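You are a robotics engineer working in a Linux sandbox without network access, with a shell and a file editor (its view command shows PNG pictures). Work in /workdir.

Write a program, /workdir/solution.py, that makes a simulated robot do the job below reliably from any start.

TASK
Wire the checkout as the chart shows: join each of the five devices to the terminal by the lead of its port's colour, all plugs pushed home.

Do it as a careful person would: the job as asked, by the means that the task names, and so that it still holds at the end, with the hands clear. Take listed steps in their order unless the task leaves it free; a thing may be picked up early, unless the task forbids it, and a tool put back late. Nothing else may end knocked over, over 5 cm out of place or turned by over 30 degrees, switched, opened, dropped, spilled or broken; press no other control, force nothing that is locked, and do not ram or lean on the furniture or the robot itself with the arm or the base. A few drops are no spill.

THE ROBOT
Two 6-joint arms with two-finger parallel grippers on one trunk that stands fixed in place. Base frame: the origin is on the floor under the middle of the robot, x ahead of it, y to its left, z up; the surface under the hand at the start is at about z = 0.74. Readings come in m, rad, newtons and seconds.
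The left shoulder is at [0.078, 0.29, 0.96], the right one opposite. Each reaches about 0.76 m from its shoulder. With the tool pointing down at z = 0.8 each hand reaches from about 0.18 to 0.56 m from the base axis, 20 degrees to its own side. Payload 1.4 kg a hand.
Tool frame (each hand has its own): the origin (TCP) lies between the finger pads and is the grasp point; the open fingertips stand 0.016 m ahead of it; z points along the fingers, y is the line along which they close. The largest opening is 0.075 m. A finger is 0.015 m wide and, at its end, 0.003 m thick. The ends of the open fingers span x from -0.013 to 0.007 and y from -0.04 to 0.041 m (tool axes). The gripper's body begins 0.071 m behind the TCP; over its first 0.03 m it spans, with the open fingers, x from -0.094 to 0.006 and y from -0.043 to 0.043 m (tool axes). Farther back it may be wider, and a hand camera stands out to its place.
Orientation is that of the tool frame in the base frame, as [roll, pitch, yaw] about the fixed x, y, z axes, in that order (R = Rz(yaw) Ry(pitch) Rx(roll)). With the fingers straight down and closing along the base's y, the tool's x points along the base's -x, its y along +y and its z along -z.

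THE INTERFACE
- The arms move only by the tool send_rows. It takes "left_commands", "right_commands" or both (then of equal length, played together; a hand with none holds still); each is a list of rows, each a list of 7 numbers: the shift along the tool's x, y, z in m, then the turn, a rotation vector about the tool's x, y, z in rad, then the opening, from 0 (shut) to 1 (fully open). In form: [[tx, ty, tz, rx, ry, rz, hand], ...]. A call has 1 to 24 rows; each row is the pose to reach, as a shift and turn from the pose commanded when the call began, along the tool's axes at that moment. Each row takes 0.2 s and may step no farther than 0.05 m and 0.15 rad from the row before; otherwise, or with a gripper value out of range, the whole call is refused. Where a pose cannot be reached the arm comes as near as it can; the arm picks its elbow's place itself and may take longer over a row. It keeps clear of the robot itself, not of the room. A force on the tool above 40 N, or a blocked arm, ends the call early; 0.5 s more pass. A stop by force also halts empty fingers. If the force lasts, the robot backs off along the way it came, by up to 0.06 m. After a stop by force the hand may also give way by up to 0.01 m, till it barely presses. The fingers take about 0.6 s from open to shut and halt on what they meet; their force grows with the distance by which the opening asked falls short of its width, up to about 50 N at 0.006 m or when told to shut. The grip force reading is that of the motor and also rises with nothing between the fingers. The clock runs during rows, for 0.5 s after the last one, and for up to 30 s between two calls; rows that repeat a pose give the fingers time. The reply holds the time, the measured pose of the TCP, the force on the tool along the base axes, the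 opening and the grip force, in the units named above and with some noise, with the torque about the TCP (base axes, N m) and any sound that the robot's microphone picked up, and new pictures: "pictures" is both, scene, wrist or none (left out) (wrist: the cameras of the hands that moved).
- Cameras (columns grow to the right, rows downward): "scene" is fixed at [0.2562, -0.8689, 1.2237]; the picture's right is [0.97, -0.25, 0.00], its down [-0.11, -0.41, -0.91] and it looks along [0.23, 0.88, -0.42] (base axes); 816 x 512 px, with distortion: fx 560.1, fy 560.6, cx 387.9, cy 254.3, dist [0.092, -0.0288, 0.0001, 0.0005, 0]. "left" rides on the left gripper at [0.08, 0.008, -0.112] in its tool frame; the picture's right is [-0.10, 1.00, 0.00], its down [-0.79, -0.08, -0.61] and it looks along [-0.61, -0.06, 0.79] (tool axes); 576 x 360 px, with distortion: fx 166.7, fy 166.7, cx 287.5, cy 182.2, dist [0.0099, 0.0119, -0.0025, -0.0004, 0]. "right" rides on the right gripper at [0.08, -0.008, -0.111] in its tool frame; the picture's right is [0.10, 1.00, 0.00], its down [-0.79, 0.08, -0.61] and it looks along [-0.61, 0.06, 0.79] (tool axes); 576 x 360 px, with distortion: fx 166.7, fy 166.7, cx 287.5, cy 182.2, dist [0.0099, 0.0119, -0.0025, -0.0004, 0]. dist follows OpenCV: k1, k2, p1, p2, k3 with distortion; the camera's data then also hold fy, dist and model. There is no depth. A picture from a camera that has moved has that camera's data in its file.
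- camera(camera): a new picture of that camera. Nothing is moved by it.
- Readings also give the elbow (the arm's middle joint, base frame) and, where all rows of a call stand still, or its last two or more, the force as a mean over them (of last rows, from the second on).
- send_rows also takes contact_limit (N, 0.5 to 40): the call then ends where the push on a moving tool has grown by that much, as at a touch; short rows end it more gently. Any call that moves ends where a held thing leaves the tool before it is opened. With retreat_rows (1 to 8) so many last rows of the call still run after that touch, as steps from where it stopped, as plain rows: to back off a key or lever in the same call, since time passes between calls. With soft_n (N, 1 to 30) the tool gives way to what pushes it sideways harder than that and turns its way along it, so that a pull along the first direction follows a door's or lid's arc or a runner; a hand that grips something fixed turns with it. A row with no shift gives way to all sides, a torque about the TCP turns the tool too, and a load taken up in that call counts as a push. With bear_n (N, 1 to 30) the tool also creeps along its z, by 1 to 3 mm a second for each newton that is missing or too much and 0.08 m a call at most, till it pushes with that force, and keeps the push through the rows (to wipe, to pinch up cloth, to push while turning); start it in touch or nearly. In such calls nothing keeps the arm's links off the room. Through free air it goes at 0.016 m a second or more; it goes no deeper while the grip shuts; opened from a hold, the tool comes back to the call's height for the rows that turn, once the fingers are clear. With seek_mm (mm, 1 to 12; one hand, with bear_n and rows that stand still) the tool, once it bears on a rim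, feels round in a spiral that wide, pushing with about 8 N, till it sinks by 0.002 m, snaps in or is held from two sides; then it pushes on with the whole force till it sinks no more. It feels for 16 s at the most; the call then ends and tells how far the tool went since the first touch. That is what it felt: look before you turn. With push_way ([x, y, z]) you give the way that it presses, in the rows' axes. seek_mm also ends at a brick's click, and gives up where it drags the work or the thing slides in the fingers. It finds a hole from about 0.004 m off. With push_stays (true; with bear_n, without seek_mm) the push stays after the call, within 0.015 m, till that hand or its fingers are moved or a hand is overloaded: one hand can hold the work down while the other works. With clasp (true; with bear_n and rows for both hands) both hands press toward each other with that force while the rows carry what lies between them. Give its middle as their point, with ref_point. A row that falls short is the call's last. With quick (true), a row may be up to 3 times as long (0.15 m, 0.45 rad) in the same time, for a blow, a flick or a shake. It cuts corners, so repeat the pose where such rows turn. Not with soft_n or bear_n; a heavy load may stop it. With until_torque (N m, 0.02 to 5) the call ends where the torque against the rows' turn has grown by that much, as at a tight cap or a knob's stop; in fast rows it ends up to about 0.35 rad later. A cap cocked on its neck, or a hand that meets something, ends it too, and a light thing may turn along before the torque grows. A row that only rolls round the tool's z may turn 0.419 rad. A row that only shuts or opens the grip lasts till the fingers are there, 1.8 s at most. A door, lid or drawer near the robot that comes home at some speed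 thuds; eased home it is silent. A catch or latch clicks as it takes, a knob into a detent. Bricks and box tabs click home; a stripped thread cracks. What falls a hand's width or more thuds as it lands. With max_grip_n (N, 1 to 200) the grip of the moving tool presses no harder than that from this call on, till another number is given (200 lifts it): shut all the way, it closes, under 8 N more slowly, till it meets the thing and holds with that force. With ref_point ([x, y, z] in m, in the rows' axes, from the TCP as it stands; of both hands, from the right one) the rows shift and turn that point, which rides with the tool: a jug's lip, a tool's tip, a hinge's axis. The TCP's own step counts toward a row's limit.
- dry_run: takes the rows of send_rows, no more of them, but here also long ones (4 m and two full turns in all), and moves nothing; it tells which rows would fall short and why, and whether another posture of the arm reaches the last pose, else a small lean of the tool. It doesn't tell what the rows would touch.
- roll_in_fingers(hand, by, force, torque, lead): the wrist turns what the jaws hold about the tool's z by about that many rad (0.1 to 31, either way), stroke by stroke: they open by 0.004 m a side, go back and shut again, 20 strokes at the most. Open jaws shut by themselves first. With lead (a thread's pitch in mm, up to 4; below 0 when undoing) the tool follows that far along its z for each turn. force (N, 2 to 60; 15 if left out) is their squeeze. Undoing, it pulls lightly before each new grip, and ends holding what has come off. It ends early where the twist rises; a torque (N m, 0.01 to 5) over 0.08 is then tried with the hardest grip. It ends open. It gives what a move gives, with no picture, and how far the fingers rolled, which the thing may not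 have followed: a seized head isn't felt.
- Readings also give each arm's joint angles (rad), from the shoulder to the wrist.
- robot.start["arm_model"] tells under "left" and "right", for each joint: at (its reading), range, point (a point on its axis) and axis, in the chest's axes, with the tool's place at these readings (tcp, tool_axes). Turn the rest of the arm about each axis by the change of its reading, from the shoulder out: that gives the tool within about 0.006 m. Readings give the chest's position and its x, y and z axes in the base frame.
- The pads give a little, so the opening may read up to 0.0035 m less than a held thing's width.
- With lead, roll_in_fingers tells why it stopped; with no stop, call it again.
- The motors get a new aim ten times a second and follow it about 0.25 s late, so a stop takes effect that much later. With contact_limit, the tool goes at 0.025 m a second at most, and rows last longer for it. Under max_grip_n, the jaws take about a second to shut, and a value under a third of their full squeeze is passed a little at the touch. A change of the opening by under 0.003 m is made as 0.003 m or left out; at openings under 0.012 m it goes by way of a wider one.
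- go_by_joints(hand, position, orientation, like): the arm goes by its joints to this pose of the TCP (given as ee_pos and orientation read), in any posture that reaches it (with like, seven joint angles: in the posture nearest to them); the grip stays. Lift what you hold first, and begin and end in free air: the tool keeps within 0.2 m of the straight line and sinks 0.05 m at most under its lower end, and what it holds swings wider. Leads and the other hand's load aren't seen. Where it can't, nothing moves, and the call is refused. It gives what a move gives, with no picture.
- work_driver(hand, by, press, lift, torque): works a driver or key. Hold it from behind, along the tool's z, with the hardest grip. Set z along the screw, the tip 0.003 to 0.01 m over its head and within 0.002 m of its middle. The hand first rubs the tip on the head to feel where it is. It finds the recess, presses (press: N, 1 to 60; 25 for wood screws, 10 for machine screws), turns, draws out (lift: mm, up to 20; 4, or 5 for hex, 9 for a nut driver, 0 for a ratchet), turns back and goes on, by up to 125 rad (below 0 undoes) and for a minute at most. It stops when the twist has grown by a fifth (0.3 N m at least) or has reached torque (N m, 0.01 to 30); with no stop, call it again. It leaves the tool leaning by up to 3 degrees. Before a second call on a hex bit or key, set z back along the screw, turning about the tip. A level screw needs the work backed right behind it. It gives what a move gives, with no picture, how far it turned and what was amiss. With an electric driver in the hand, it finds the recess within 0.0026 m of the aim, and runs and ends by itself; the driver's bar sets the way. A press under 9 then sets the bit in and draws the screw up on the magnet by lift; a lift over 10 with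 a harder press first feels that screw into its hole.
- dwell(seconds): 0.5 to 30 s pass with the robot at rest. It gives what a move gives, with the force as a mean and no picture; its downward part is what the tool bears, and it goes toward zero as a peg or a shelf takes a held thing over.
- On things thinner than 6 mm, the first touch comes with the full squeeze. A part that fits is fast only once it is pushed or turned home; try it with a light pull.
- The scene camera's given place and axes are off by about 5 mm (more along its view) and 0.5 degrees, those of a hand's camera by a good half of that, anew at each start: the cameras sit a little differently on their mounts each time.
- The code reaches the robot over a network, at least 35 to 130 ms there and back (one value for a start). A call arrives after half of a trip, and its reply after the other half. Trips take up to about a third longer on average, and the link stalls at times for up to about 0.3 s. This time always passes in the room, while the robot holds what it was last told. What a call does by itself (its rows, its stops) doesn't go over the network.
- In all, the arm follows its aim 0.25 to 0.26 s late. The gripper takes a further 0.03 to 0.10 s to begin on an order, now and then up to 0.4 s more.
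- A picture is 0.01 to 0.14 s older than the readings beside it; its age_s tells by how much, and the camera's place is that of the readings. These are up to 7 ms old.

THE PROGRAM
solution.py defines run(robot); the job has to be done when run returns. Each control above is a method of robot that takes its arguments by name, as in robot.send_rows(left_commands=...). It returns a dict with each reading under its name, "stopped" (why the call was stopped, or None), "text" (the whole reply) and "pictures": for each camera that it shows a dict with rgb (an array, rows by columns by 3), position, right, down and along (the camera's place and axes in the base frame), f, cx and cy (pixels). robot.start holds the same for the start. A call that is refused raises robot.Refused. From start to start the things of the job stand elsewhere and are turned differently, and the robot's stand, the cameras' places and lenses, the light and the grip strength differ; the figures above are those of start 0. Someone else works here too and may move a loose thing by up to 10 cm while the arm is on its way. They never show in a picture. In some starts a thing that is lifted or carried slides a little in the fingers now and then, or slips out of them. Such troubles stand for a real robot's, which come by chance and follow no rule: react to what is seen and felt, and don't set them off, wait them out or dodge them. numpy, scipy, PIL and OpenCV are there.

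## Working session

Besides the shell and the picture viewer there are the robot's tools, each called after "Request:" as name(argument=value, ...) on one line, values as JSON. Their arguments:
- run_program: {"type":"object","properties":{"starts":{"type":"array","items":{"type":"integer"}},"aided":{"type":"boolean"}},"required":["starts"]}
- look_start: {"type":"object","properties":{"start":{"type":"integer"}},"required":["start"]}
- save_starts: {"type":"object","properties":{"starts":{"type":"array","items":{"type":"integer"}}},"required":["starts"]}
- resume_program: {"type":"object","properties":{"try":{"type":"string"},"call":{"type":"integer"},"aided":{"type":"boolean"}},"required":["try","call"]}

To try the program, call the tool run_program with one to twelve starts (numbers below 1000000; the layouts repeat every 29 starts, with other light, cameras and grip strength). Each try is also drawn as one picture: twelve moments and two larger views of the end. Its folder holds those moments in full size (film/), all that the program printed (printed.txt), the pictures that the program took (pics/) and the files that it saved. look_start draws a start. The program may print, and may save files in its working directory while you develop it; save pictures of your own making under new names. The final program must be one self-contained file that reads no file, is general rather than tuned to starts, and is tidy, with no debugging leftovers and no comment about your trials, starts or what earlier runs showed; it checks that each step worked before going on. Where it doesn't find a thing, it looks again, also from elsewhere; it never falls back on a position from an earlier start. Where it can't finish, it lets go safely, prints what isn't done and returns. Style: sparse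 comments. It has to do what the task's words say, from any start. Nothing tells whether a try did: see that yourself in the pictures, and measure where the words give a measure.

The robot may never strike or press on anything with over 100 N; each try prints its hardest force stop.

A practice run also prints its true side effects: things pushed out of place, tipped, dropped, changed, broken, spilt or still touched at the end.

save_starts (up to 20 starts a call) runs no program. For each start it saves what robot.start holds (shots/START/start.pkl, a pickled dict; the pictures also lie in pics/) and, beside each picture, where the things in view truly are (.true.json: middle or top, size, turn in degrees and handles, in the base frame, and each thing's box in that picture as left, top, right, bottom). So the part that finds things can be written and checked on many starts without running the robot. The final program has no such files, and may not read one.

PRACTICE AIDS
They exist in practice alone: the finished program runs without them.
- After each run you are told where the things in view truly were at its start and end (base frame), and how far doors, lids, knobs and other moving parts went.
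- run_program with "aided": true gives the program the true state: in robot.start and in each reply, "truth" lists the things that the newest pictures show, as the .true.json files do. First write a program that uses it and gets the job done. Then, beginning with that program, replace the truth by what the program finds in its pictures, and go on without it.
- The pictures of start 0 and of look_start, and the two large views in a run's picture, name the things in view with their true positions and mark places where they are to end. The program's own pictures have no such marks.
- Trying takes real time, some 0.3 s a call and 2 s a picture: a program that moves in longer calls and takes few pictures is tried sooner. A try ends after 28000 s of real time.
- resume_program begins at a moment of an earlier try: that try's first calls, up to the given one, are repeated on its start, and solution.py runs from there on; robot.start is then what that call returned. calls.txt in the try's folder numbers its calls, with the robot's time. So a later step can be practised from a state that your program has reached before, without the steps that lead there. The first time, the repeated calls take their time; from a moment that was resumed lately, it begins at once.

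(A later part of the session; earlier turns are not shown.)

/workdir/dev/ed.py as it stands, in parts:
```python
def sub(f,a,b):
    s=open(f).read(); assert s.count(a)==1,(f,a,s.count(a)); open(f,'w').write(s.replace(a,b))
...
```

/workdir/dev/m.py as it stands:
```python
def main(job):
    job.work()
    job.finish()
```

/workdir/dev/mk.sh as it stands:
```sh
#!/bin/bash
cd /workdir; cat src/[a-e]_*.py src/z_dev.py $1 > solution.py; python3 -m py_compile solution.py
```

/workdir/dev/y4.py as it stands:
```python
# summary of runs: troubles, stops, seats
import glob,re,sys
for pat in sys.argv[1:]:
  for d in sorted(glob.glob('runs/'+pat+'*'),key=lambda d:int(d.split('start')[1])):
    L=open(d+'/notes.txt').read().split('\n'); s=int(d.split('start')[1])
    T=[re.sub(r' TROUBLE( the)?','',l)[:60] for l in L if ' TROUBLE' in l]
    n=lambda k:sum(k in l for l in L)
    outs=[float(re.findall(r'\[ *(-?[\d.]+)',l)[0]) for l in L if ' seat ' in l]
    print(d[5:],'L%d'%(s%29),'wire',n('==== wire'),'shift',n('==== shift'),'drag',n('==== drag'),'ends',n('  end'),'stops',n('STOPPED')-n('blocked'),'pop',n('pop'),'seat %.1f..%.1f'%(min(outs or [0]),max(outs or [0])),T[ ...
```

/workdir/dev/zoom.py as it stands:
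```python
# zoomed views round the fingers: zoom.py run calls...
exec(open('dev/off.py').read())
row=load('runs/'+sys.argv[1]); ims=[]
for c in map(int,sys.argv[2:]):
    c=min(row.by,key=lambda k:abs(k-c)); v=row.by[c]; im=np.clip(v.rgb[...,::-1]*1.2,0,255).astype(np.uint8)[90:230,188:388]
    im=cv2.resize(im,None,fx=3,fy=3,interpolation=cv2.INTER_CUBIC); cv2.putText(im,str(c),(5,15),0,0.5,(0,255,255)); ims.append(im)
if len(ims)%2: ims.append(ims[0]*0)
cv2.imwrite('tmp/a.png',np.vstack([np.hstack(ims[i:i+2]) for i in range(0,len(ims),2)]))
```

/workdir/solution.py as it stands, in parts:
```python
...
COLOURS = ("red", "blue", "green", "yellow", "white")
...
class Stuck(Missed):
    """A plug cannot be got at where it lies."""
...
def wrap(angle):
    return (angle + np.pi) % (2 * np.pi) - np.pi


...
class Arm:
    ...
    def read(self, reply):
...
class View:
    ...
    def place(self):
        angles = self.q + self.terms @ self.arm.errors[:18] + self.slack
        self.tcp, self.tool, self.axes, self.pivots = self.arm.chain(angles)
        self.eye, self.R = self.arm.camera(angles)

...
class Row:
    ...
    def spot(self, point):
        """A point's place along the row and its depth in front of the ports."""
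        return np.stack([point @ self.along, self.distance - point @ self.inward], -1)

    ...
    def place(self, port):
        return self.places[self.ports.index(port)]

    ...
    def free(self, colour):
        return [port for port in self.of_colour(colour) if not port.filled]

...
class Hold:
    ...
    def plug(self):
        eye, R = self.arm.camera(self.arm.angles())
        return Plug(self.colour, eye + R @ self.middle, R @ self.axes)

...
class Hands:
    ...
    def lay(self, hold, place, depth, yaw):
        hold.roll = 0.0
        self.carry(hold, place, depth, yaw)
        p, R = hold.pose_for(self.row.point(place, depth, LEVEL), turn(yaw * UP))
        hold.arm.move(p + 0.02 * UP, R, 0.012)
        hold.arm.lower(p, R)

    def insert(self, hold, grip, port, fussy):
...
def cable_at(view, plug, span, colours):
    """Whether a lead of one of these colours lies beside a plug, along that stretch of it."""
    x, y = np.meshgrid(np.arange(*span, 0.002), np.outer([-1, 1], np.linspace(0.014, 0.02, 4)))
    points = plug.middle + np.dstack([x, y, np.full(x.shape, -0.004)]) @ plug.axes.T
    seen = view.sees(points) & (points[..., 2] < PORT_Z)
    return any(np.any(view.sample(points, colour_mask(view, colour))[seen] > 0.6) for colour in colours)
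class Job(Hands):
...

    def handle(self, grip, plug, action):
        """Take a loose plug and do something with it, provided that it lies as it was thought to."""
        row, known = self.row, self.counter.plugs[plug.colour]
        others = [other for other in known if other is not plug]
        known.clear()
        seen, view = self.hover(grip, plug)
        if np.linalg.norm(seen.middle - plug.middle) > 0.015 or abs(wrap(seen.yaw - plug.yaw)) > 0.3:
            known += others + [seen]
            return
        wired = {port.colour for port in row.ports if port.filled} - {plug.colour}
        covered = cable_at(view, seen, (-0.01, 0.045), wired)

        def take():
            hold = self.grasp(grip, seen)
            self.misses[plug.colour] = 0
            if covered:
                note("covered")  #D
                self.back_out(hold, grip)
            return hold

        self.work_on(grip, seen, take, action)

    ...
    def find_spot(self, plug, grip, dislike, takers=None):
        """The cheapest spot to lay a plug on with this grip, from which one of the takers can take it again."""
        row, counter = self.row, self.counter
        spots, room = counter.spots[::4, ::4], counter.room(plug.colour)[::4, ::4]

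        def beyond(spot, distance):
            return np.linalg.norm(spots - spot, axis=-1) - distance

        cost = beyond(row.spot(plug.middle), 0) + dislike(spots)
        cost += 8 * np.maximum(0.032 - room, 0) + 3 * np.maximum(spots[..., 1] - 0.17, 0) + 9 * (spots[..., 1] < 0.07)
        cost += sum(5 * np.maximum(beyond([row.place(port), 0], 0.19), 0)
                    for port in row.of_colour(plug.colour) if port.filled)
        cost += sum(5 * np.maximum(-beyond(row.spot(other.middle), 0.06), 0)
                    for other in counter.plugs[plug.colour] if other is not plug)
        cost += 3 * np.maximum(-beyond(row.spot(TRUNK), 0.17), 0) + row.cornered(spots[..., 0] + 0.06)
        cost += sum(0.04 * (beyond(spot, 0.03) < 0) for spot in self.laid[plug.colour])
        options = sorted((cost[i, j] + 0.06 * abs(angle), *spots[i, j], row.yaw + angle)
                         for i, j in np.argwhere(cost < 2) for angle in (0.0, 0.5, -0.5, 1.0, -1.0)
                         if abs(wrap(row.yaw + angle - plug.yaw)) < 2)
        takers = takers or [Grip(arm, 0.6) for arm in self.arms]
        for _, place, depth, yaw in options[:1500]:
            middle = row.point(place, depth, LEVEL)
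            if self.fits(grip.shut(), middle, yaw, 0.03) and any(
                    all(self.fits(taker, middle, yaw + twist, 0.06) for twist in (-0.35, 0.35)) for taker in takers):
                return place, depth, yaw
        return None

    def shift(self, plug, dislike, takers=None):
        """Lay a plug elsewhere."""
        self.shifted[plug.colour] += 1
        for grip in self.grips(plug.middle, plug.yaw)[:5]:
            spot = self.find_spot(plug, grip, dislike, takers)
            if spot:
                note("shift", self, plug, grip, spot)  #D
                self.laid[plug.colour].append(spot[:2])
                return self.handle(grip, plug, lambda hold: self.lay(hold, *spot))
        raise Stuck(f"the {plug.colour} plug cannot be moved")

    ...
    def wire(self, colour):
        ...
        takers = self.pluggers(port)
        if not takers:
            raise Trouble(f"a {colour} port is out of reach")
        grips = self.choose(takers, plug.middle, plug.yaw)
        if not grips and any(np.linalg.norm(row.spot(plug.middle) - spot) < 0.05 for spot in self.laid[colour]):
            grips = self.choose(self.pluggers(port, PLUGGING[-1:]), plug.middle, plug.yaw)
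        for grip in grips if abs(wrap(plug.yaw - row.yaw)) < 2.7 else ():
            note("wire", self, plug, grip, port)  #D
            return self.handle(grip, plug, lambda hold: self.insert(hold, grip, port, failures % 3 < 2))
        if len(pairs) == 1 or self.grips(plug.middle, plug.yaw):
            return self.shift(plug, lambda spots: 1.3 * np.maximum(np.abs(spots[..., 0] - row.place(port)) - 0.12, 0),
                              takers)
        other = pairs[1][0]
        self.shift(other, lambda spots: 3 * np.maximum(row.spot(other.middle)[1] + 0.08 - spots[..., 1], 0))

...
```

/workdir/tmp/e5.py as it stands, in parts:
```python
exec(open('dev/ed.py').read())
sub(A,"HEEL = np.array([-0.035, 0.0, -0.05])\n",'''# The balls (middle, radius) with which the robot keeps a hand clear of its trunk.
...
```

```bash
cd /workdir; rm -rf src_051; cp -r src src_051; cat dev/ed.py; cat > tmp/p.py <<'E'
exec(open('dev/ed.py').read())
sub(E,'''    def handle(self, grip, plug, action):
        """Take a loose plug and do something with it, provided that it lies as it was thought to."""''','''    def snared(self, view, plug, goal):
        """Whether a plug lies under a wired lead that the fingers would hook and pull out on the way to the goal."""
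        row, cover = self.row, self.counter.cover
        return cable_at(view, plug, (-0.012, 0.016), [
            colour for colour in COLOURS
            if not row.free(colour) and cover(colour, row.spot(plug.middle)) < 0.9 and cover(colour, goal) > 1.25])

    def handle(self, grip, plug, goal, action):
        """Take a loose plug and bring it to a goal, provided that it lies as it was thought to."""''')
sub(E,'''        if np.linalg.norm(seen.middle - plug.middle) > 0.015 or abs(wrap(seen.yaw - plug.yaw)) > 0.3:
            known''','''        if self.failures[plug.colour] % 3 < 2 and self.snared(view, seen, np.array(goal)):
            known += others + [plug]
            raise Stuck(f"the {plug.colour} plug lies under a wired lead")
        if np.linalg.norm(seen.middle - plug.middle) > 0.015 or abs(wrap(seen.yaw - plug.yaw)) > 0.3:
            known''')
sub(E,'self.handle(grip, plug, lambda hold: self.lay(hold, *spot))','self.handle(grip, plug, spot[:2], lambda hold: self.lay(hold, *spot))')
sub(E,'''            return self.handle(grip, plug, lambda hold: self.insert(hold, grip, port, failures % 3 < 2))''','''            return self.handle(grip, plug, (row.place(port), 0),
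                               lambda hold: self.insert(hold, grip, port, failures % 3 < 2))''')
sub(E,'''        cost += sum(5 * np.maximum(-beyond(row.spot(other.middle), 0.06), 0)
                    for other in counter.plugs[plug.colour] if other is not plug)
''','''        for other in (row.spot(other.middle) for other in counter.plugs[plug.colour] if other is not plug):
            # The stiff cable may push the other plug ahead, toward the counter's edge.
            pushed = other[1] + spots[..., 1] - min(row.spot(plug.middle)[1], other[1])
            cost += 5 * np.maximum(-beyond(other, 0.06), 0) + 6 * np.maximum(pushed - 0.3, 0)
''')
E
python3 tmp/p.py; dev/mk.sh dev/m.py; python3 -c "import ast;ast.parse(open('solution.py').read())"; python3 -c "
print([s for s in range(690,900) if s%29 in (7,24)])"
```

```text
def sub(f,a,b):
    s=open(f).read(); assert s.count(a)==1,(f,a,s.count(a)); open(f,'w').write(s.replace(a,b))
def cut(f,a,b,new):
    s=open(f).read(); i=s.index(a); j=s.index(b,i) if b else len(s); open(f,'w').write(s[:i]+new+s[j:])
A='src/a_arm.py'; B='src/b_view.py'; C='src/c_plug.py'; D='src/d_job.py'; E='src/e_plan.py'; Z='src/z_dev.py'
[691, 703, 720, 732, 749, 761, 778, 790, 807, 819, 836, 848, 865, 877, 894]
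```

Request:
run_program(starts=[413,384,546,691,703,720,732,749,761,778,790,819], aided=true)

```text
start 413: the program ran to its end; ended at 875 s after 682 calls; force stops 0; side effects: none; picture: runs/052_start413/film.png
truly, at the start (base frame, m): blue lead middle [0.284, 0.407, 0.743]; blue plug middle [0.28, 0.472, 0.748], turned -52.0 degrees; blue plug middle [0.346, 0.386, 0.748], turned -52.0 degrees; red lead middle [0.401, 0.29, 0.743]; red plug middle [0.386, 0.353, 0.748], turned -44.0 degrees; red plug middle [0.464, 0.279, 0.748], turned -43.0 degrees; green lead middle [0.147, 0.518, 0.743]; green plug middle [0.164, 0.58, 0.748], turned -72.0 degrees; green plug middle [0.197, 0.477, 0.748], turned -72.0 degrees; yellow lead middle [0.678, 0.075, 0.743]; yellow plug middle [0.632, 0.12, 0.748], turned -13.0 degrees; yellow plug middle [0.738, 0.1, 0.748], turned -9.0 degrees; white lead middle [0.53, 0.177, 0.743]; white plug middle [0.509, 0.238, 0.748], turned -37.0 degrees; white plug middle [0.596, 0.173, 0.748], turned -37.0 degrees; wiring chart middle [0.624, 0.553, 0.873], turned -48.0 degrees
truly, at the end (base frame, m): blue lead middle [0.275, 0.44, 0.762]; blue plug middle [0.406, 0.387, 0.774], turned -46.0 degrees; blue plug middle [0.259, 0.534, 0.774], turned -45.0 degrees; red lead middle [0.328, 0.409, 0.771]; red plug middle [0.38, 0.411, 0.774], turned -45.0 degrees; red plug middle [0.33, 0.461, 0.774], turned -45.0 degrees; green lead middle [0.467, 0.27, 0.761]; green plug middle [0.456, 0.334, 0.774], turned -45.0 degrees; green plug middle [0.533, 0.257, 0.774], turned -45.0 degrees; yellow lead middle [0.475, 0.246, 0.766]; yellow plug middle [0.431, 0.36, 0.774], turned -45.0 degrees; yellow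 plug middle [0.589, 0.201, 0.774], turned -46.0 degrees; white lead middle [0.53, 0.192, 0.767]; white plug middle [0.483, 0.311, 0.774], turned -44.0 degrees; white plug middle [0.648, 0.146, 0.774], turned -46.0 degrees; wiring chart middle [0.624, 0.553, 0.873], turned -48.0 degrees
All ten plugs are home.
cpu 44.878593627 FILLED 10 {'red': 0, 'blue': 1, 'green': 0, 'yellow': 0, 'white': 0}

start 384: the program ran to its end; ended at 983 s after 748 calls; force stops 0; side effects: none; picture: runs/052_start384/film.png
truly, at the start (base frame, m): blue lead middle [0.284, 0.407, 0.743]; blue plug middle [0.28, 0.472, 0.748], turned -52.0 degrees; blue plug middle [0.346, 0.386, 0.748], turned -52.0 degrees; red lead middle [0.401, 0.29, 0.743]; red plug middle [0.386, 0.353, 0.748], turned -44.0 degrees; red plug middle [0.464, 0.279, 0.748], turned -43.0 degrees; green lead middle [0.147, 0.518, 0.743]; green plug middle [0.164, 0.58, 0.748], turned -72.0 degrees; green plug middle [0.197, 0.477, 0.748], turned -72.0 degrees; yellow lead middle [0.678, 0.075, 0.743]; yellow plug middle [0.632, 0.12, 0.748], turned -13.0 degrees; yellow plug middle [0.738, 0.1, 0.748], turned -9.0 degrees; white lead middle [0.53, 0.177, 0.743]; white plug middle [0.509, 0.238, 0.748], turned -37.0 degrees; white plug middle [0.596, 0.173, 0.748], turned -37.0 degrees
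truly, at the end (base frame, m): blue lead middle [0.275, 0.439, 0.763]; blue plug middle [0.406, 0.387, 0.774], turned -46.0 degrees; blue plug middle [0.259, 0.534, 0.774], turned -44.0 degrees; red lead middle [0.328, 0.409, 0.77]; red plug middle [0.38, 0.411, 0.774], turned -46.0 degrees; red plug middle [0.33, 0.461, 0.774], turned -44.0 degrees; green lead middle [0.467, 0.27, 0.761]; green plug middle [0.456, 0.334, 0.774], turned -45.0 degrees; green plug middle [0.533, 0.257, 0.774], turned -45.0 degrees; yellow lead middle [0.475, 0.248, 0.766]; yellow plug middle [0.431, 0.36, 0.774], turned -44.0 degrees; yellow plug middle [0.588, 0.201, 0.774], turned -50.0 degrees; white lead middle [0.53, 0.193, 0.767]; white plug middle [0.483, 0.311, 0.774], turned -44.0 degrees; white plug middle [0.648, 0.146, 0.774], turned -45.0 degrees; wiring chart middle [0.624, 0.553, 0.873], turned -48.0 degrees
All ten plugs are home.
cpu 53.828205561 FILLED 10 {'red': 1, 'blue': 0, 'green': 0, 'yellow': 2, 'white': 0}

start 546: the program ran to its end; ended at 839 s after 680 calls; force stops 0; side effects: none; picture: runs/052_start546/film.png
truly, at the start (base frame, m): blue lead middle [0.251, 0.365, 0.743]; blue plug middle [0.243, 0.429, 0.748], turned -49.0 degrees; blue plug middle [0.314, 0.348, 0.748], turned -49.0 degrees; red lead middle [0.331, 0.223, 0.743]; red plug middle [0.305, 0.283, 0.748], turned -34.0 degrees; red plug middle [0.395, 0.223, 0.748], turned -34.0 degrees; green lead middle [0.122, 0.524, 0.743]; green plug middle [0.102, 0.585, 0.748], turned -39.0 degrees; green plug middle [0.186, 0.517, 0.748], turned -39.0 degrees; yellow lead middle [0.481, -0.008, 0.743]; yellow plug middle [0.499, 0.053, 0.748], turned -74.0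 degrees; yellow plug middle [0.528, -0.051, 0.748], turned -74.0 degrees; white lead middle [0.483, 0.141, 0.743]; white plug middle [0.454, 0.199, 0.748], turned -29.0 degrees; white plug middle [0.549, 0.147, 0.748], turned -29.0 degrees; wiring chart middle [0.584, 0.541, 0.873], turned -46.0 degrees
truly, at the end (base frame, m): blue lead middle [0.24, 0.397, 0.766]; blue plug middle [0.371, 0.352, 0.774], turned -46.0 degrees; blue plug middle [0.223, 0.499, 0.774], turned -44.0 degrees; red lead middle [0.292, 0.373, 0.773]; red plug middle [0.344, 0.376, 0.774], turned -45.0 degrees; red plug middle [0.294, 0.426, 0.775], turned -45.0 degrees; green lead middle [0.429, 0.236, 0.761]; green plug middle [0.42, 0.299, 0.774], turned -46.0 degrees; green plug middle [0.494, 0.222, 0.772], turned -51.0 degrees; yellow lead middle [0.461, 0.222, 0.771]; yellow plug middle [0.395, 0.324, 0.774], turned -44.0 degrees; yellow plug middle [0.554, 0.166, 0.774], turned -47.0 degrees; white lead middle [0.51, 0.161, 0.77]; white plug middle [0.448, 0.275, 0.774], turned -44.0 degrees; white plug middle [0.612, 0.111, 0.774], turned -46.0 degrees; wiring chart middle [0.584, 0.541, 0.873], turned -46.0 degrees
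All ten plugs are home.
cpu 34.005676386 FILLED 10 {'red': 0, 'blue': 0, 'green': 0, 'yellow': 0, 'white': 0}

start 691: the program ran to its end; ended at 830 s after 666 calls; force stops 0; side effects: none; picture: runs/052_start691/film.png
truly, at the start (base frame, m): blue lead middle [0.251, 0.365, 0.743]; blue plug middle [0.243, 0.429, 0.748], turned -49.0 degrees; blue plug middle [0.314, 0.348, 0.748], turned -49.0 degrees; red lead middle [0.331, 0.223, 0.743]; red plug middle [0.305, 0.283, 0.748], turned -34.0 degrees; red plug middle [0.395, 0.223, 0.748], turned -34.0 degrees; green lead middle [0.122, 0.524, 0.743]; green plug middle [0.102, 0.585, 0.748], turned -39.0 degrees; green plug middle [0.186, 0.517, 0.748], turned -39.0 degrees; yellow lead middle [0.481, -0.008, 0.743]; yellow plug middle [0.499, 0.053, 0.748], turned -74.0 degrees; yellow plug middle [0.528, -0.051, 0.748], turned -74.0 degrees; white lead middle [0.483, 0.141, 0.743]; white plug middle [0.454, 0.199, 0.748], turned -29.0 degrees; white plug middle [0.549, 0.147, 0.748], turned -29.0 degrees; wiring chart middle [0.584, 0.541, 0.873], turned -46.0 degrees
truly, at the end (base frame, m): blue lead middle [0.239, 0.387, 0.771]; blue plug middle [0.371, 0.352, 0.774], turned -45.0 degrees; blue plug middle [0.224, 0.499, 0.774], turned -44.0 degrees; red lead middle [0.282, 0.37, 0.781]; red plug middle [0.344, 0.376, 0.774], turned -46.0 degrees; red plug middle [0.294, 0.425, 0.774], turned -44.0 degrees; green lead middle [0.43, 0.236, 0.761]; green plug middle [0.421, 0.299, 0.775], turned -45.0 degrees; green plug middle [0.498, 0.222, 0.774], turned -45.0 degrees; yellow lead middle [0.442, 0.211, 0.766]; yellow plug middle [0.395, 0.324, 0.774], turned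 -44.0 degrees; yellow plug middle [0.554, 0.166, 0.774], turned -46.0 degrees; white lead middle [0.495, 0.157, 0.767]; white plug middle [0.448, 0.275, 0.774], turned -45.0 degrees; white plug middle [0.613, 0.111, 0.774], turned -45.0 degrees; wiring chart middle [0.584, 0.541, 0.873], turned -46.0 degrees
All ten plugs are home.
cpu 40.981808844 FILLED 10 {'red': 0, 'blue': 0, 'green': 0, 'yellow': 0, 'white': 0}

start 703: the program ran to its end; ended at 957 s after 774 calls; force stops 0; side effects: none; picture: runs/052_start703/film.png
truly, at the start (base frame, m): blue lead middle [0.284, 0.407, 0.743]; blue plug middle [0.28, 0.472, 0.748], turned -52.0 degrees; blue plug middle [0.346, 0.386, 0.748], turned -52.0 degrees; red lead middle [0.401, 0.29, 0.743]; red plug middle [0.386, 0.353, 0.748], turned -44.0 degrees; red plug middle [0.464, 0.279, 0.748], turned -43.0 degrees; green lead middle [0.147, 0.518, 0.743]; green plug middle [0.164, 0.58, 0.748], turned -72.0 degrees; green plug middle [0.197, 0.477, 0.748], turned -72.0 degrees; yellow lead middle [0.678, 0.075, 0.743]; yellow plug middle [0.632, 0.12, 0.748], turned -13.0 degrees; yellow plug middle [0.738, 0.1, 0.748], turned -9.0 degrees; white lead middle [0.53, 0.177, 0.743]; white plug middle [0.509, 0.238, 0.748], turned -37.0 degrees; white plug middle [0.596, 0.173, 0.748], turned -37.0 degrees; wiring chart middle [0.624, 0.553, 0.873], turned -48.0 degrees
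truly, at the end (base frame, m): blue lead middle [0.275, 0.439, 0.764]; blue plug middle [0.406, 0.387, 0.774], turned -45.0 degrees; blue plug middle [0.259, 0.535, 0.774], turned -45.0 degrees; red lead middle [0.329, 0.408, 0.771]; red plug middle [0.38, 0.411, 0.774], turned -45.0 degrees; red plug middle [0.33, 0.461, 0.774], turned -44.0 degrees; green lead middle [0.467, 0.269, 0.761]; green plug middle [0.456, 0.333, 0.774], turned -43.0 degrees; green plug middle [0.533, 0.257, 0.774], turned -45.0 degrees; yellow lead middle [0.476, 0.247, 0.766]; yellow plug middle [0.431, 0.36, 0.774], turned -44.0 degrees; yellow plug middle [0.589, 0.201, 0.774], turned -46.0 degrees; white lead middle [0.53, 0.192, 0.767]; white plug middle [0.483, 0.311, 0.774], turned -44.0 degrees; white plug middle [0.648, 0.146, 0.774], turned -46.0 degrees; wiring chart middle [0.624, 0.553, 0.873], turned -48.0 degrees
All ten plugs are home.
cpu 50.244261643 FILLED 10 {'red': 0, 'blue': 0, 'green': 0, 'yellow': 0, 'white': 0}

start 720: the program ran to its end; ended at 911 s after 718 calls; force stops 0; side effects: none; picture: runs/052_start720/film.png
truly, at the start (base frame, m): blue lead middle [0.251, 0.365, 0.743]; blue plug middle [0.243, 0.429, 0.748], turned -49.0 degrees; blue plug middle [0.314, 0.348, 0.748], turned -49.0 degrees; red lead middle [0.331, 0.223, 0.743]; red plug middle [0.305, 0.283, 0.748], turned -34.0 degrees; red plug middle [0.395, 0.223, 0.748], turned -34.0 degrees; green lead middle [0.122, 0.524, 0.743]; green plug middle [0.102, 0.585, 0.748], turned -39.0 degrees; green plug middle [0.186, 0.517, 0.748], turned -39.0 degrees; yellow lead middle [0.481, -0.008, 0.743]; yellow plug middle [0.499, 0.053, 0.748], turned -74.0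 degrees; yellow plug middle [0.528, -0.051, 0.748], turned -74.0 degrees; white lead middle [0.483, 0.141, 0.743]; white plug middle [0.454, 0.199, 0.748], turned -29.0 degrees; white plug middle [0.549, 0.147, 0.748], turned -29.0 degrees; orange t-shirt middle [0.756, -0.104, 0.766], its own corners (two of the hem, then the upper outer ends) [[0.749, -0.086, 0.741], [0.732, -0.151, 0.741], [0.721, -0.192, 0.745], [0.76, -0.005, 0.741]], the middle of its top edge [0.675, -0.185, 0.741], 24% lying open
truly, at the end (base frame, m): blue lead middle [0.242, 0.393, 0.77]; blue plug middle [0.371, 0.352, 0.774], turned -46.0 degrees; blue plug middle [0.223, 0.499, 0.774], turned -45.0 degrees; red lead middle [0.292, 0.373, 0.771]; red plug middle [0.344, 0.376, 0.774], turned -46.0 degrees; red plug middle [0.294, 0.426, 0.775], turned -45.0 degrees; green lead middle [0.431, 0.235, 0.761]; green plug middle [0.421, 0.299, 0.774], turned -45.0 degrees; green plug middle [0.498, 0.222, 0.774], turned -45.0 degrees; yellow lead middle [0.441, 0.211, 0.766]; yellow plug middle [0.395, 0.325, 0.774], turned -45.0 degrees; yellow plug middle [0.554, 0.166, 0.774], turned -46.0 degrees; white lead middle [0.494, 0.157, 0.767]; white plug middle [0.448, 0.275, 0.774], turned -45.0 degrees; white plug middle [0.612, 0.111, 0.774], turned -46.0 degrees; wiring chart middle [0.584, 0.541, 0.873], turned -46.0 degrees
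All ten plugs are home.
cpu 39.8108287 FILLED 10 {'red': 0, 'blue': 1, 'green': 0, 'yellow': 0, 'white': 0}

start 732: the program ran to its end; ended at 981 s after 768 calls; force stops 0; side effects: none; picture: runs/052_start732/film.png
truly, at the start (base frame, m): blue lead middle [0.284, 0.407, 0.743]; blue plug middle [0.28, 0.472, 0.748], turned -52.0 degrees; blue plug middle [0.346, 0.386, 0.748], turned -52.0 degrees; red lead middle [0.401, 0.29, 0.743]; red plug middle [0.386, 0.353, 0.748], turned -44.0 degrees; red plug middle [0.464, 0.279, 0.748], turned -43.0 degrees; green lead middle [0.147, 0.518, 0.743]; green plug middle [0.164, 0.58, 0.748], turned -72.0 degrees; green plug middle [0.197, 0.477, 0.748], turned -72.0 degrees; yellow lead middle [0.678, 0.075, 0.743]; yellow plug middle [0.632, 0.12, 0.748], turned -13.0 degrees; yellow plug middle [0.738, 0.1, 0.748], turned -9.0 degrees; white lead middle [0.53, 0.177, 0.743]; white plug middle [0.509, 0.238, 0.748], turned -37.0 degrees; white plug middle [0.596, 0.173, 0.748], turned -37.0 degrees
truly, at the end (base frame, m): blue lead middle [0.277, 0.437, 0.762]; blue plug middle [0.406, 0.387, 0.774], turned -46.0 degrees; blue plug middle [0.259, 0.534, 0.774], turned -45.0 degrees; red lead middle [0.328, 0.409, 0.77]; red plug middle [0.38, 0.411, 0.774], turned -45.0 degrees; red plug middle [0.33, 0.461, 0.774], turned -45.0 degrees; green lead middle [0.467, 0.27, 0.761]; green plug middle [0.456, 0.334, 0.774], turned -45.0 degrees; green plug middle [0.533, 0.257, 0.774], turned -45.0 degrees; yellow lead middle [0.476, 0.247, 0.766]; yellow plug middle [0.431, 0.36, 0.774], turned -45.0 degrees; yellow plug middle [0.589, 0.201, 0.774], turned -46.0 degrees; white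 lead middle [0.53, 0.192, 0.767]; white plug middle [0.483, 0.311, 0.774], turned -45.0 degrees; white plug middle [0.648, 0.146, 0.774], turned -46.0 degrees; wiring chart middle [0.624, 0.553, 0.873], turned -48.0 degrees
All ten plugs are home.
cpu 57.457580265 FILLED 10 {'red': 1, 'blue': 0, 'green': 0, 'yellow': 0, 'white': 0}

start 749: the program ran to its end; ended at 1253 s after 1026 calls; force stops 0; side effects: none; picture: runs/052_start749/film.png
truly, at the start (base frame, m): blue lead middle [0.251, 0.365, 0.743]; blue plug middle [0.243, 0.429, 0.748], turned -49.0 degrees; blue plug middle [0.314, 0.348, 0.748], turned -49.0 degrees; red lead middle [0.331, 0.223, 0.743]; red plug middle [0.305, 0.283, 0.748], turned -34.0 degrees; red plug middle [0.395, 0.223, 0.748], turned -34.0 degrees; green lead middle [0.122, 0.524, 0.743]; green plug middle [0.102, 0.585, 0.748], turned -39.0 degrees; green plug middle [0.186, 0.517, 0.748], turned -39.0 degrees; yellow lead middle [0.481, -0.008, 0.743]; yellow plug middle [0.499, 0.053, 0.748], turned -74.0 degrees; yellow plug middle [0.528, -0.051, 0.748], turned -74.0 degrees; white lead middle [0.483, 0.141, 0.743]; white plug middle [0.454, 0.199, 0.748], turned -29.0 degrees; white plug middle [0.549, 0.147, 0.748], turned -29.0 degrees; wiring chart middle [0.584, 0.541, 0.873], turned -46.0 degrees
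truly, at the end (base frame, m): blue lead middle [0.239, 0.396, 0.766]; blue plug middle [0.371, 0.352, 0.774], turned -46.0 degrees; blue plug middle [0.224, 0.499, 0.774], turned -44.0 degrees; red lead middle [0.289, 0.372, 0.778]; red plug middle [0.344, 0.376, 0.774], turned -46.0 degrees; red plug middle [0.294, 0.425, 0.775], turned -45.0 degrees; green lead middle [0.423, 0.232, 0.761]; green plug middle [0.42, 0.299, 0.774], turned -47.0 degrees; green plug middle [0.498, 0.222, 0.774], turned -45.0 degrees; yellow lead middle [0.441, 0.211, 0.766]; yellow plug middle [0.395, 0.324, 0.774], turned -44.0 degrees; yellow plug middle [0.554, 0.166, 0.774], turned -46.0 degrees; white lead middle [0.495, 0.157, 0.766]; white plug middle [0.448, 0.275, 0.774], turned -44.0 degrees; white plug middle [0.612, 0.111, 0.774], turned -46.0 degrees; wiring chart middle [0.584, 0.541, 0.873], turned -46.0 degrees
All ten plugs are home.
cpu 61.503941945 FILLED 10 {'red': 0, 'blue': 4, 'green': 1, 'yellow': 0, 'white': 0}

start 761: the program ran to its end; ended at 959 s after 761 calls; force stops 0; side effects: none; picture: runs/052_start761/film.png
truly, at the start (base frame, m): blue lead middle [0.284, 0.407, 0.743]; blue plug middle [0.28, 0.472, 0.748], turned -52.0 degrees; blue plug middle [0.346, 0.386, 0.748], turned -52.0 degrees; red lead middle [0.401, 0.29, 0.743]; red plug middle [0.386, 0.353, 0.748], turned -44.0 degrees; red plug middle [0.464, 0.279, 0.748], turned -43.0 degrees; green lead middle [0.147, 0.518, 0.743]; green plug middle [0.197, 0.477, 0.748], turned -72.0 degrees; yellow lead middle [0.678, 0.075, 0.743]; yellow plug middle [0.632, 0.12, 0.748], turned -13.0 degrees; yellow plug middle [0.738, 0.1, 0.748], turned -9.0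 degrees; white lead middle [0.53, 0.177, 0.743]; white plug middle [0.509, 0.238, 0.748], turned -37.0 degrees; white plug middle [0.596, 0.173, 0.748], turned -37.0 degrees; wiring chart middle [0.624, 0.553, 0.873], turned -48.0 degrees
truly, at the end (base frame, m): blue lead middle [0.275, 0.439, 0.764]; blue plug middle [0.406, 0.387, 0.774], turned -45.0 degrees; red lead middle [0.329, 0.408, 0.772]; red plug middle [0.38, 0.411, 0.774], turned -45.0 degrees; green lead middle [0.467, 0.27, 0.761]; green plug middle [0.456, 0.334, 0.774], turned -44.0 degrees; green plug middle [0.533, 0.257, 0.774], turned -45.0 degrees; yellow lead middle [0.477, 0.246, 0.765]; yellow plug middle [0.431, 0.36, 0.774], turned -44.0 degrees; yellow plug middle [0.589, 0.201, 0.774], turned -46.0 degrees; white lead middle [0.53, 0.192, 0.766]; white plug middle [0.483, 0.311, 0.774], turned -44.0 degrees; white plug middle [0.648, 0.146, 0.774], turned -46.0 degrees; wiring chart middle [0.624, 0.553, 0.873], turned -48.0 degrees
All ten plugs are home.
cpu 44.394989631 FILLED 10 {'red': 0, 'blue': 0, 'green': 0, 'yellow': 0, 'white': 0}

start 778: the program ran to its end; ended at 1012 s after 788 calls; force stops 0; side effects: none; picture: runs/052_start778/film.png
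truly, at the start (base frame, m): blue lead middle [0.251, 0.365, 0.743]; blue plug middle [0.243, 0.429, 0.748], turned -49.0 degrees; blue plug middle [0.314, 0.348, 0.748], turned -49.0 degrees; red lead middle [0.331, 0.223, 0.743]; red plug middle [0.305, 0.283, 0.748], turned -34.0 degrees; red plug middle [0.395, 0.223, 0.748], turned -34.0 degrees; green lead middle [0.122, 0.524, 0.743]; green plug middle [0.102, 0.585, 0.748], turned -39.0 degrees; green plug middle [0.186, 0.517, 0.748], turned -39.0 degrees; yellow lead middle [0.481, -0.008, 0.743]; yellow plug middle [0.499, 0.053, 0.748], turned -74.0 degrees; yellow plug middle [0.528, -0.051, 0.748], turned -74.0 degrees; white lead middle [0.483, 0.141, 0.743]; white plug middle [0.454, 0.199, 0.748], turned -29.0 degrees; white plug middle [0.549, 0.147, 0.748], turned -29.0 degrees; wiring chart middle [0.584, 0.541, 0.873], turned -46.0 degrees
truly, at the end (base frame, m): blue lead middle [0.24, 0.4, 0.765]; blue plug middle [0.371, 0.352, 0.774], turned -45.0 degrees; blue plug middle [0.223, 0.499, 0.774], turned -45.0 degrees; red lead middle [0.293, 0.373, 0.771]; red plug middle [0.344, 0.376, 0.774], turned -45.0 degrees; red plug middle [0.295, 0.425, 0.774], turned -44.0 degrees; green lead middle [0.43, 0.236, 0.761]; green plug middle [0.421, 0.298, 0.775], turned -41.0 degrees; green plug middle [0.498, 0.222, 0.774], turned -44.0 degrees; yellow lead middle [0.441, 0.212, 0.766]; yellow plug middle [0.395, 0.325, 0.774], turned -45.0 degrees; yellow plug middle [0.554, 0.166, 0.774], turned -47.0 degrees; white lead middle [0.494, 0.157, 0.767]; white plug middle [0.448, 0.275, 0.774], turned -44.0 degrees; white plug middle [0.612, 0.111, 0.774], turned -46.0 degrees; wiring chart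 middle [0.584, 0.541, 0.873], turned -46.0 degrees
All ten plugs are home.
cpu 42.738473388 FILLED 10 {'red': 0, 'blue': 1, 'green': 0, 'yellow': 0, 'white': 0}

start 790: the program ran to its end; ended at 1367 s after 1033 calls; force stops 0; side effects: none; picture: runs/052_start790/film.png
truly, at the start (base frame, m): blue lead middle [0.284, 0.407, 0.743]; blue plug middle [0.28, 0.472, 0.748], turned -52.0 degrees; blue plug middle [0.346, 0.386, 0.748], turned -52.0 degrees; red lead middle [0.401, 0.29, 0.743]; red plug middle [0.386, 0.353, 0.748], turned -44.0 degrees; red plug middle [0.464, 0.279, 0.748], turned -43.0 degrees; green lead middle [0.147, 0.518, 0.743]; green plug middle [0.164, 0.58, 0.748], turned -72.0 degrees; green plug middle [0.197, 0.477, 0.748], turned -72.0 degrees; yellow lead middle [0.678, 0.075, 0.743]; yellow plug middle [0.632, 0.12, 0.748], turned -13.0 degrees; yellow plug middle [0.738, 0.1, 0.748], turned -9.0 degrees; white lead middle [0.53, 0.177, 0.743]; white plug middle [0.509, 0.238, 0.748], turned -37.0 degrees; white plug middle [0.596, 0.173, 0.748], turned -37.0 degrees
truly, at the end (base frame, m): blue lead middle [0.276, 0.439, 0.763]; blue plug middle [0.406, 0.387, 0.774], turned -46.0 degrees; blue plug middle [0.259, 0.534, 0.774], turned -45.0 degrees; red lead middle [0.329, 0.41, 0.77]; red plug middle [0.38, 0.411, 0.774], turned -45.0 degrees; red plug middle [0.329, 0.461, 0.774], turned -46.0 degrees; green lead middle [0.467, 0.265, 0.762]; green plug middle [0.456, 0.334, 0.775], turned -45.0 degrees; green plug middle [0.534, 0.256, 0.774], turned -42.0 degrees; yellow lead middle [0.468, 0.247, 0.77]; yellow plug middle [0.43, 0.36, 0.774], turned -45.0 degrees; yellow plug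 middle [0.589, 0.201, 0.774], turned -47.0 degrees; white lead middle [0.53, 0.192, 0.764]; white plug middle [0.483, 0.311, 0.774], turned -44.0 degrees; white plug middle [0.648, 0.146, 0.774], turned -46.0 degrees; wiring chart middle [0.624, 0.553, 0.873], turned -48.0 degrees
All ten plugs are home.
cpu 100.236067177 FILLED 10 {'red': 3, 'blue': 1, 'green': 1, 'yellow': 0, 'white': 0}

start 819: the program ran to its end; ended at 1165 s after 951 calls; force stops 0; side effects: none; picture: runs/052_start819/film.png
truly, at the start (base frame, m): blue lead middle [0.284, 0.407, 0.743]; blue plug middle [0.28, 0.472, 0.748], turned -52.0 degrees; blue plug middle [0.346, 0.386, 0.748], turned -52.0 degrees; red lead middle [0.401, 0.29, 0.743]; red plug middle [0.386, 0.353, 0.748], turned -44.0 degrees; red plug middle [0.464, 0.279, 0.748], turned -43.0 degrees; green lead middle [0.147, 0.518, 0.743]; green plug middle [0.164, 0.58, 0.748], turned -72.0 degrees; green plug middle [0.197, 0.477, 0.748], turned -72.0 degrees; yellow lead middle [0.678, 0.075, 0.743]; yellow plug middle [0.632, 0.12, 0.748], turned -13.0 degrees; yellow plug middle [0.738, 0.1, 0.748], turned -9.0 degrees; white lead middle [0.53, 0.177, 0.743]; white plug middle [0.509, 0.238, 0.748], turned -37.0 degrees; white plug middle [0.596, 0.173, 0.748], turned -37.0 degrees; wiring chart middle [0.624, 0.553, 0.873], turned -48.0 degrees
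truly, at the end (base frame, m): blue lead middle [0.276, 0.441, 0.765]; blue plug middle [0.406, 0.387, 0.774], turned -46.0 degrees; blue plug middle [0.259, 0.535, 0.774], turned -45.0 degrees; red lead middle [0.328, 0.409, 0.773]; red plug middle [0.379, 0.411, 0.774], turned -46.0 degrees; red plug middle [0.33, 0.461, 0.774], turned -45.0 degrees; green lead middle [0.468, 0.269, 0.761]; green plug middle [0.456, 0.334, 0.774], turned -45.0 degrees; green plug middle [0.533, 0.257, 0.774], turned -45.0 degrees; yellow lead middle [0.477, 0.247, 0.765]; yellow plug middle [0.431, 0.359, 0.774], turned -43.0 degrees; yellow plug middle [0.589, 0.201, 0.774], turned -47.0 degrees; white lead middle [0.53, 0.192, 0.767]; white plug middle [0.483, 0.311, 0.774], turned -45.0 degrees; white plug middle [0.648, 0.146, 0.774], turned -45.0 degrees; wiring chart middle [0.624, 0.553, 0.873], turned -48.0 degrees
All ten plugs are home.
cpu 59.196686491 FILLED 10 {'red': 0, 'blue': 3, 'green': 0, 'yellow': 0, 'white': 0}
```

```bash
cd /workdir; python3 dev/y4.py 052 | cut -c1-330; grep -n "seat" runs/052_start546/notes.txt | cut -c1-100; grep -n "==== wire green" runs/052_start546/notes.txt | cut -c1-100;  grep -E "seat yellow" runs/052_start384/notes.txt
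```

```text
052_start384 L7 wire 11 shift 10 drag 1 ends 11 stops 0 pop 0 seat -1.0..0.4 ['88 yellow plug was gripped askew, or along with a cable', '110 yellow plug was gripped askew, or along with a cable', '634 red plug sits badly in the fingers']
052_start413 L7 wire 11 shift 8 drag 0 ends 10 stops 0 pop 0 seat -1.3..0.4 ['549 fingers did not get round the blue plug']
052_start546 L24 wire 11 shift 4 drag 0 ends 15 stops 0 pop 0 seat -3.8..0.4 []
052_start691 L24 wire 11 shift 10 drag 0 ends 11 stops 1 pop 0 seat -1.6..0.8 []
052_start703 L7 wire 11 shift 9 drag 0 ends 12 stops 0 pop 0 seat -1.9..0.5 []
052_start720 L24 wire 12 shift 6 drag 0 ends 15 stops 1 pop 0 seat -2.6..0.4 ['563 blue plug did not go in']
052_start732 L7 wire 11 shift 10 drag 0 ends 11 stops 0 pop 0 seat -1.7..0.3 ['334 left arm cannot reach that far']
052_start749 L24 wire 16 shift 9 drag 2 ends 20 stops 0 pop 0 seat -1.6..0.6 ['515 green plug did not go in', '679 blue plug lies under a wired lead', '705 blue plug lies under a wired lead', '814 blue plug did not go in', '840 blue plug was gripped askew, or along with a cable']
052_start761 L7 wire 12 shift 9 drag 0 ends 11 stops 0 pop 0 seat -2.5..0.6 []
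052_start778 L24 wire 12 shift 8 drag 1 ends 14 stops 0 pop 0 seat -2.9..0.8 ['575 blue plug lies under a wired lead']
052_start790 L7 wire 11 shift 11 drag 3 ends 17 stops 0 pop 0 seat -1.4..0.6 ['349 red plug lies under a wired lead', '407 red plug is not where it was seen', '431 red plug is not where it was seen', '656 no green plug was found', '964 blue plug did not go in']
052_start819 L7 wire 16 shift 8 drag 1 ends 17 stops 2 pop 1 seat -3.9..0.7 ['575 fingers did not get round the blue plug', '591 fingers did not get round the blue plug', '693 left arm was stopped: a pose was out of reach', '855 fingers did not get round the white plug']
441:636 seat blue 188.4 [0.4 0.2 0.1] 0.82
443:638 seat red 86.5 [ 0.3 -0.1  0. ] 0.86
444:638 seat red 15.3 [ 0.1 -0.3 -0.1] 0.67
446:640 seat blue -20.9 [ 0.   0.4 -0.1] 0.82
447:640 seat yellow -56.9 [-0.2 -0.8 -0.1] 0.84
448:640 seat green -92.9 [ 0.1  0.2 -0. ] 0.71
450:642 seat white -128.7 [ 0.  -0.7  0. ] 0.82
451:642 seat green -202.0 [-3.8  0.9 -0.1] 0.6
453:644 seat yellow -282.1 [-0.   0.7  0.1] 0.81
455:646 seat white -362.2 [-0.9  0.  -0.1] 0.65
465:666 seat blue 188.4 [ 0.3 -0.   0. ] 0.82
467:668 seat red 86.5 [ 0.4 -0.4  0.1] 0.85
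469:670 seat red 15.3 [ 0.1 -0.1 -0.1] 0.82
470:670 seat blue -20.8 [ 0.4 -0.2 -0.2] 0.85
471:670 seat yellow -56.7 [-0.3 -0.6  0. ] 0.72
473:672 seat green -92.8 [ 0.1  0.2 -0.1] 0.94
474:672 seat white -128.6 [-0.4 -1.  -0.1] 0.83
476:674 seat green -201.9 [-3.4  1.7  0.2] 0.68
478:676 seat yellow -281.9 [-0.   0.9  0.1] 0.8
480:678 seat white -362.0 [-1.2  0.  -0.1] 0.64
230:351 ==== wire green [-83.4 116.6] 5 left 0.6  -> -201.5 t 429.5
288:429 ==== wire green [-75.9  90. ] 40 left 0.6  -> -92.6 t 535.5
456:646 ==== wire green [-202.    18.6] 0 left 0.6  -> -202.0 t 797.3
742 seat yellow -46.4 [ 0.1 -0.6 -0.1] 0.76
746 seat yellow -271.5 [-0.3  2.4  0.2] 0.83
```

```bash
cd /workdir; awk '$1>=351 && $1<=428' runs/052_start546/notes.txt | grep -v look | cut -c1-130 | tail -42;  awk '$1>=646 && $1<=664' runs/052_start546/notes.txt | cut -c1-130; python3 dev/zoom.py 052_start546 642 674 650 657
```

```text
374 check true -5 moved [0.1 0.  0.2] [ 0. -0. -0.] tip [0.1 0.  0.2] score 0.63 from tcp [  8.9  -0.4 -12.6] pitch 0.3
374 slid true -5 moved [ 8.4 -0.2 -2.5] [ 0.  0. -0.] tip [ 8.4 -0.2 -2.5] score 0.81 from tcp [ 17.3  -0.6 -15.3] pitch 0.3
374 slid true -5 moved [ 3.4  0.1 -0.1] [ 0.   4.3 -1.2] tip [ 3.4 -0.4 -1.9] score 0.84 from tcp [ 13.2  -0.  -11.9] pitch -4.0
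377   step [-28.3  -3.6  -0.6] [-0.7  0.6 -0.5] [473. 193. 775.] -45.0 84
378   step [-23.2   0.1  -0.8] [-0.6  0.7  0.2] [475. 199. 774.] -44.0 84
379   step [-19.5   2.   -1.1] [-0.6  0.8  0.2] [475. 203. 774.] -44.0 83
380   step [-15.3   0.6  -0.3] [-0.4  0.8 -0.1] [479. 205. 775.] -45.0 84
381   step [-10.3   1.8   0.3] [-0.4  0.6  0.1] [482. 209. 776.] -44.0 84
383   step [-4.4 -0.4  1.5] [-0.5  0.5 -0.1] [488. 212. 777.] -44.0 84
384   step [-3.   0.1  0.5] [-0.4  0.7 -0. ] [488. 213. 776.] -44.0 84
385   step [ 0.6 -1.7  1.1] [-0.8  0.6  0.1] [492. 214. 777.] -44.0 83
386   step [ 0.7 -1.7  1.2] [-0.7  0.6 -0.1] [492. 214. 777.] -44.0 83
387   step [ 0.9 -1.6  1. ] [-0.7  0.9 -0.4] [492. 214. 777.] -45.0 83
388   step [ 1.1 -1.5  1. ] [-0.9  1.1 -0.8] [492. 215. 777.] -45.0 83
389   lean [ 3.  -0.8  1.6] [-0.8  0.9  0.1] 6 [493. 216. 777.] -44.0 83
390   lean [ 4.6 -0.4  1.7] [-0.7  0.8  0.1] 12 [494. 218. 777.] -44.0 83
391   lean [ 6.5 -0.9  1.5] [-0.6  0.7 -0. ] 22 [495. 219. 777.] -44.0 84
392   lean [ 6.9 -0.7  1.7] [-0.6  0.7 -0. ] 24 [495. 219. 777.] -44.0 83
393   lean [ 8.5 -0.5  1.1] [-0.4  0.3 -0.1] 27 [497. 221. 776.] -44.0 84
394   lean [ 8.9 -0.3  0.9] [-0.5  0.5 -0.1] 30 [497. 221. 776.] -44.0 84
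395   end [ 8.6 -0.2  1.2] [-0.5  0.6 -0. ] [497. 221. 776.] -44.0 84
404   step [-26.8   1.    0.6] [-0.5  0.5 -0.1] [471. 197. 776.] -44.0 89
405   step [-23.9  -2.    3.4] [-0.6  0.2  0. ] [475. 197. 779.] -44.0 89
406   step [-17.6  -1.3   5.1] [-0.4  0.2 -0.2] [479. 202. 781.] -44.0 89
407   step [-12.2  -1.6   6.7] [-0.5 -0.   0.2] [483. 206. 782.] -44.0 89
409   step [-8.2  1.7  0.9] [-0.6  0.9  0.1] [484. 211. 776.] -44.0 88
410   step [-5.8 -0.9 -0.3] [-0.6  0.8  0.1] [487. 210. 775.] -44.0 88
411   step [-3.1 -0.9 -0. ] [-0.4  0.6 -0.2] [489. 212. 775.] -45.0 88
412   step [-0.1  0.8 -0.5] [-0.9  0.9 -0. ] [490. 216. 775.] -44.0 88
413   step [ 0.3  1.  -0.5] [-0.9  0.9 -0. ] [490. 216. 775.] -44.0 88
414   step [ 1.1  1.1 -0.5] [-0.8  1.  -0.1] [491. 216. 775.] -45.0 88
415   step [ 1.3  1.1 -0.4] [-0.8  1.  -0.3] [491. 217. 775.] -45.0 88
416   step [ 1.5  1.1 -0.5] [-0.7  1.1 -0.3] [491. 217. 775.] -45.0 88
417   step [ 1.9  0.7 -0.3] [-0.6  1.2 -0.4] [491. 217. 775.] -45.0 88
418   lean [ 3.   0.3 -0.6] [-0.6  0.9 -0.2] 6 [492. 217. 775.] -45.0 88
419   lean [ 3.8  0.  -0.5] [-0.7  0.6 -0. ] 12 [493. 217. 775.] -45.0 88
420   lean [ 5.6 -0.2 -0.4] [-0.8  0.6  0.1] 22 [495. 219. 775.] -44.0 88
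421   lean [ 5.9  0.1 -0.6] [-0.7  0.9 -0.2] 24 [494. 219. 775.] -45.0 88
422   lean [ 8.   0.1 -0.7] [-0.6  0.6 -0.1] 27 [496. 220. 775.] -45.0 88
423    ['heard: snap']
423   lean [ 7.2  0.5 -0.7] [-0.8  1.  -0.4] 30 [495. 220. 775.] -45.0 88
424   end [ 6.9  0.7 -0.7] [-0.8  1.1 -0.5] [495. 220. 775.] -45.0 88
646 look left 5 [ 0.5  0.2  0.4  1.1 -0.8  0.1]
646 seat white -362.2 [-0.9  0.  -0.1] 0.65
646 ==== wire green [-202.    18.6] 0 left 0.6  -> -202.0 t 797.3
649 look left 7 [-0.1  0.5  0.3  0.   0.2  1.3]
657 look left 6 [-0.4  0.6  0.1 -0.9 -0.3 -0.6]
657 shut [-0.3 -0.4  1. ] 0.0172 lift 0.002
658   lean [7.4 0.7 0.6] [0.  0.1 0. ] 6 [495. 219. 773.] -44.0 93
659   lean [7.6 1.2 0.7] [-0.3  0.4  0.2] 12 [495. 220. 773.] -45.0 92
660   lean [8.7 1.1 0.6] [-0.3  0.3  0.2] 22 [496. 220. 773.] -45.0 92
661   end [8.1 1.5 0.6] [-0.4  0.4  0.2] [496. 220. 773.] -45.0 92
```

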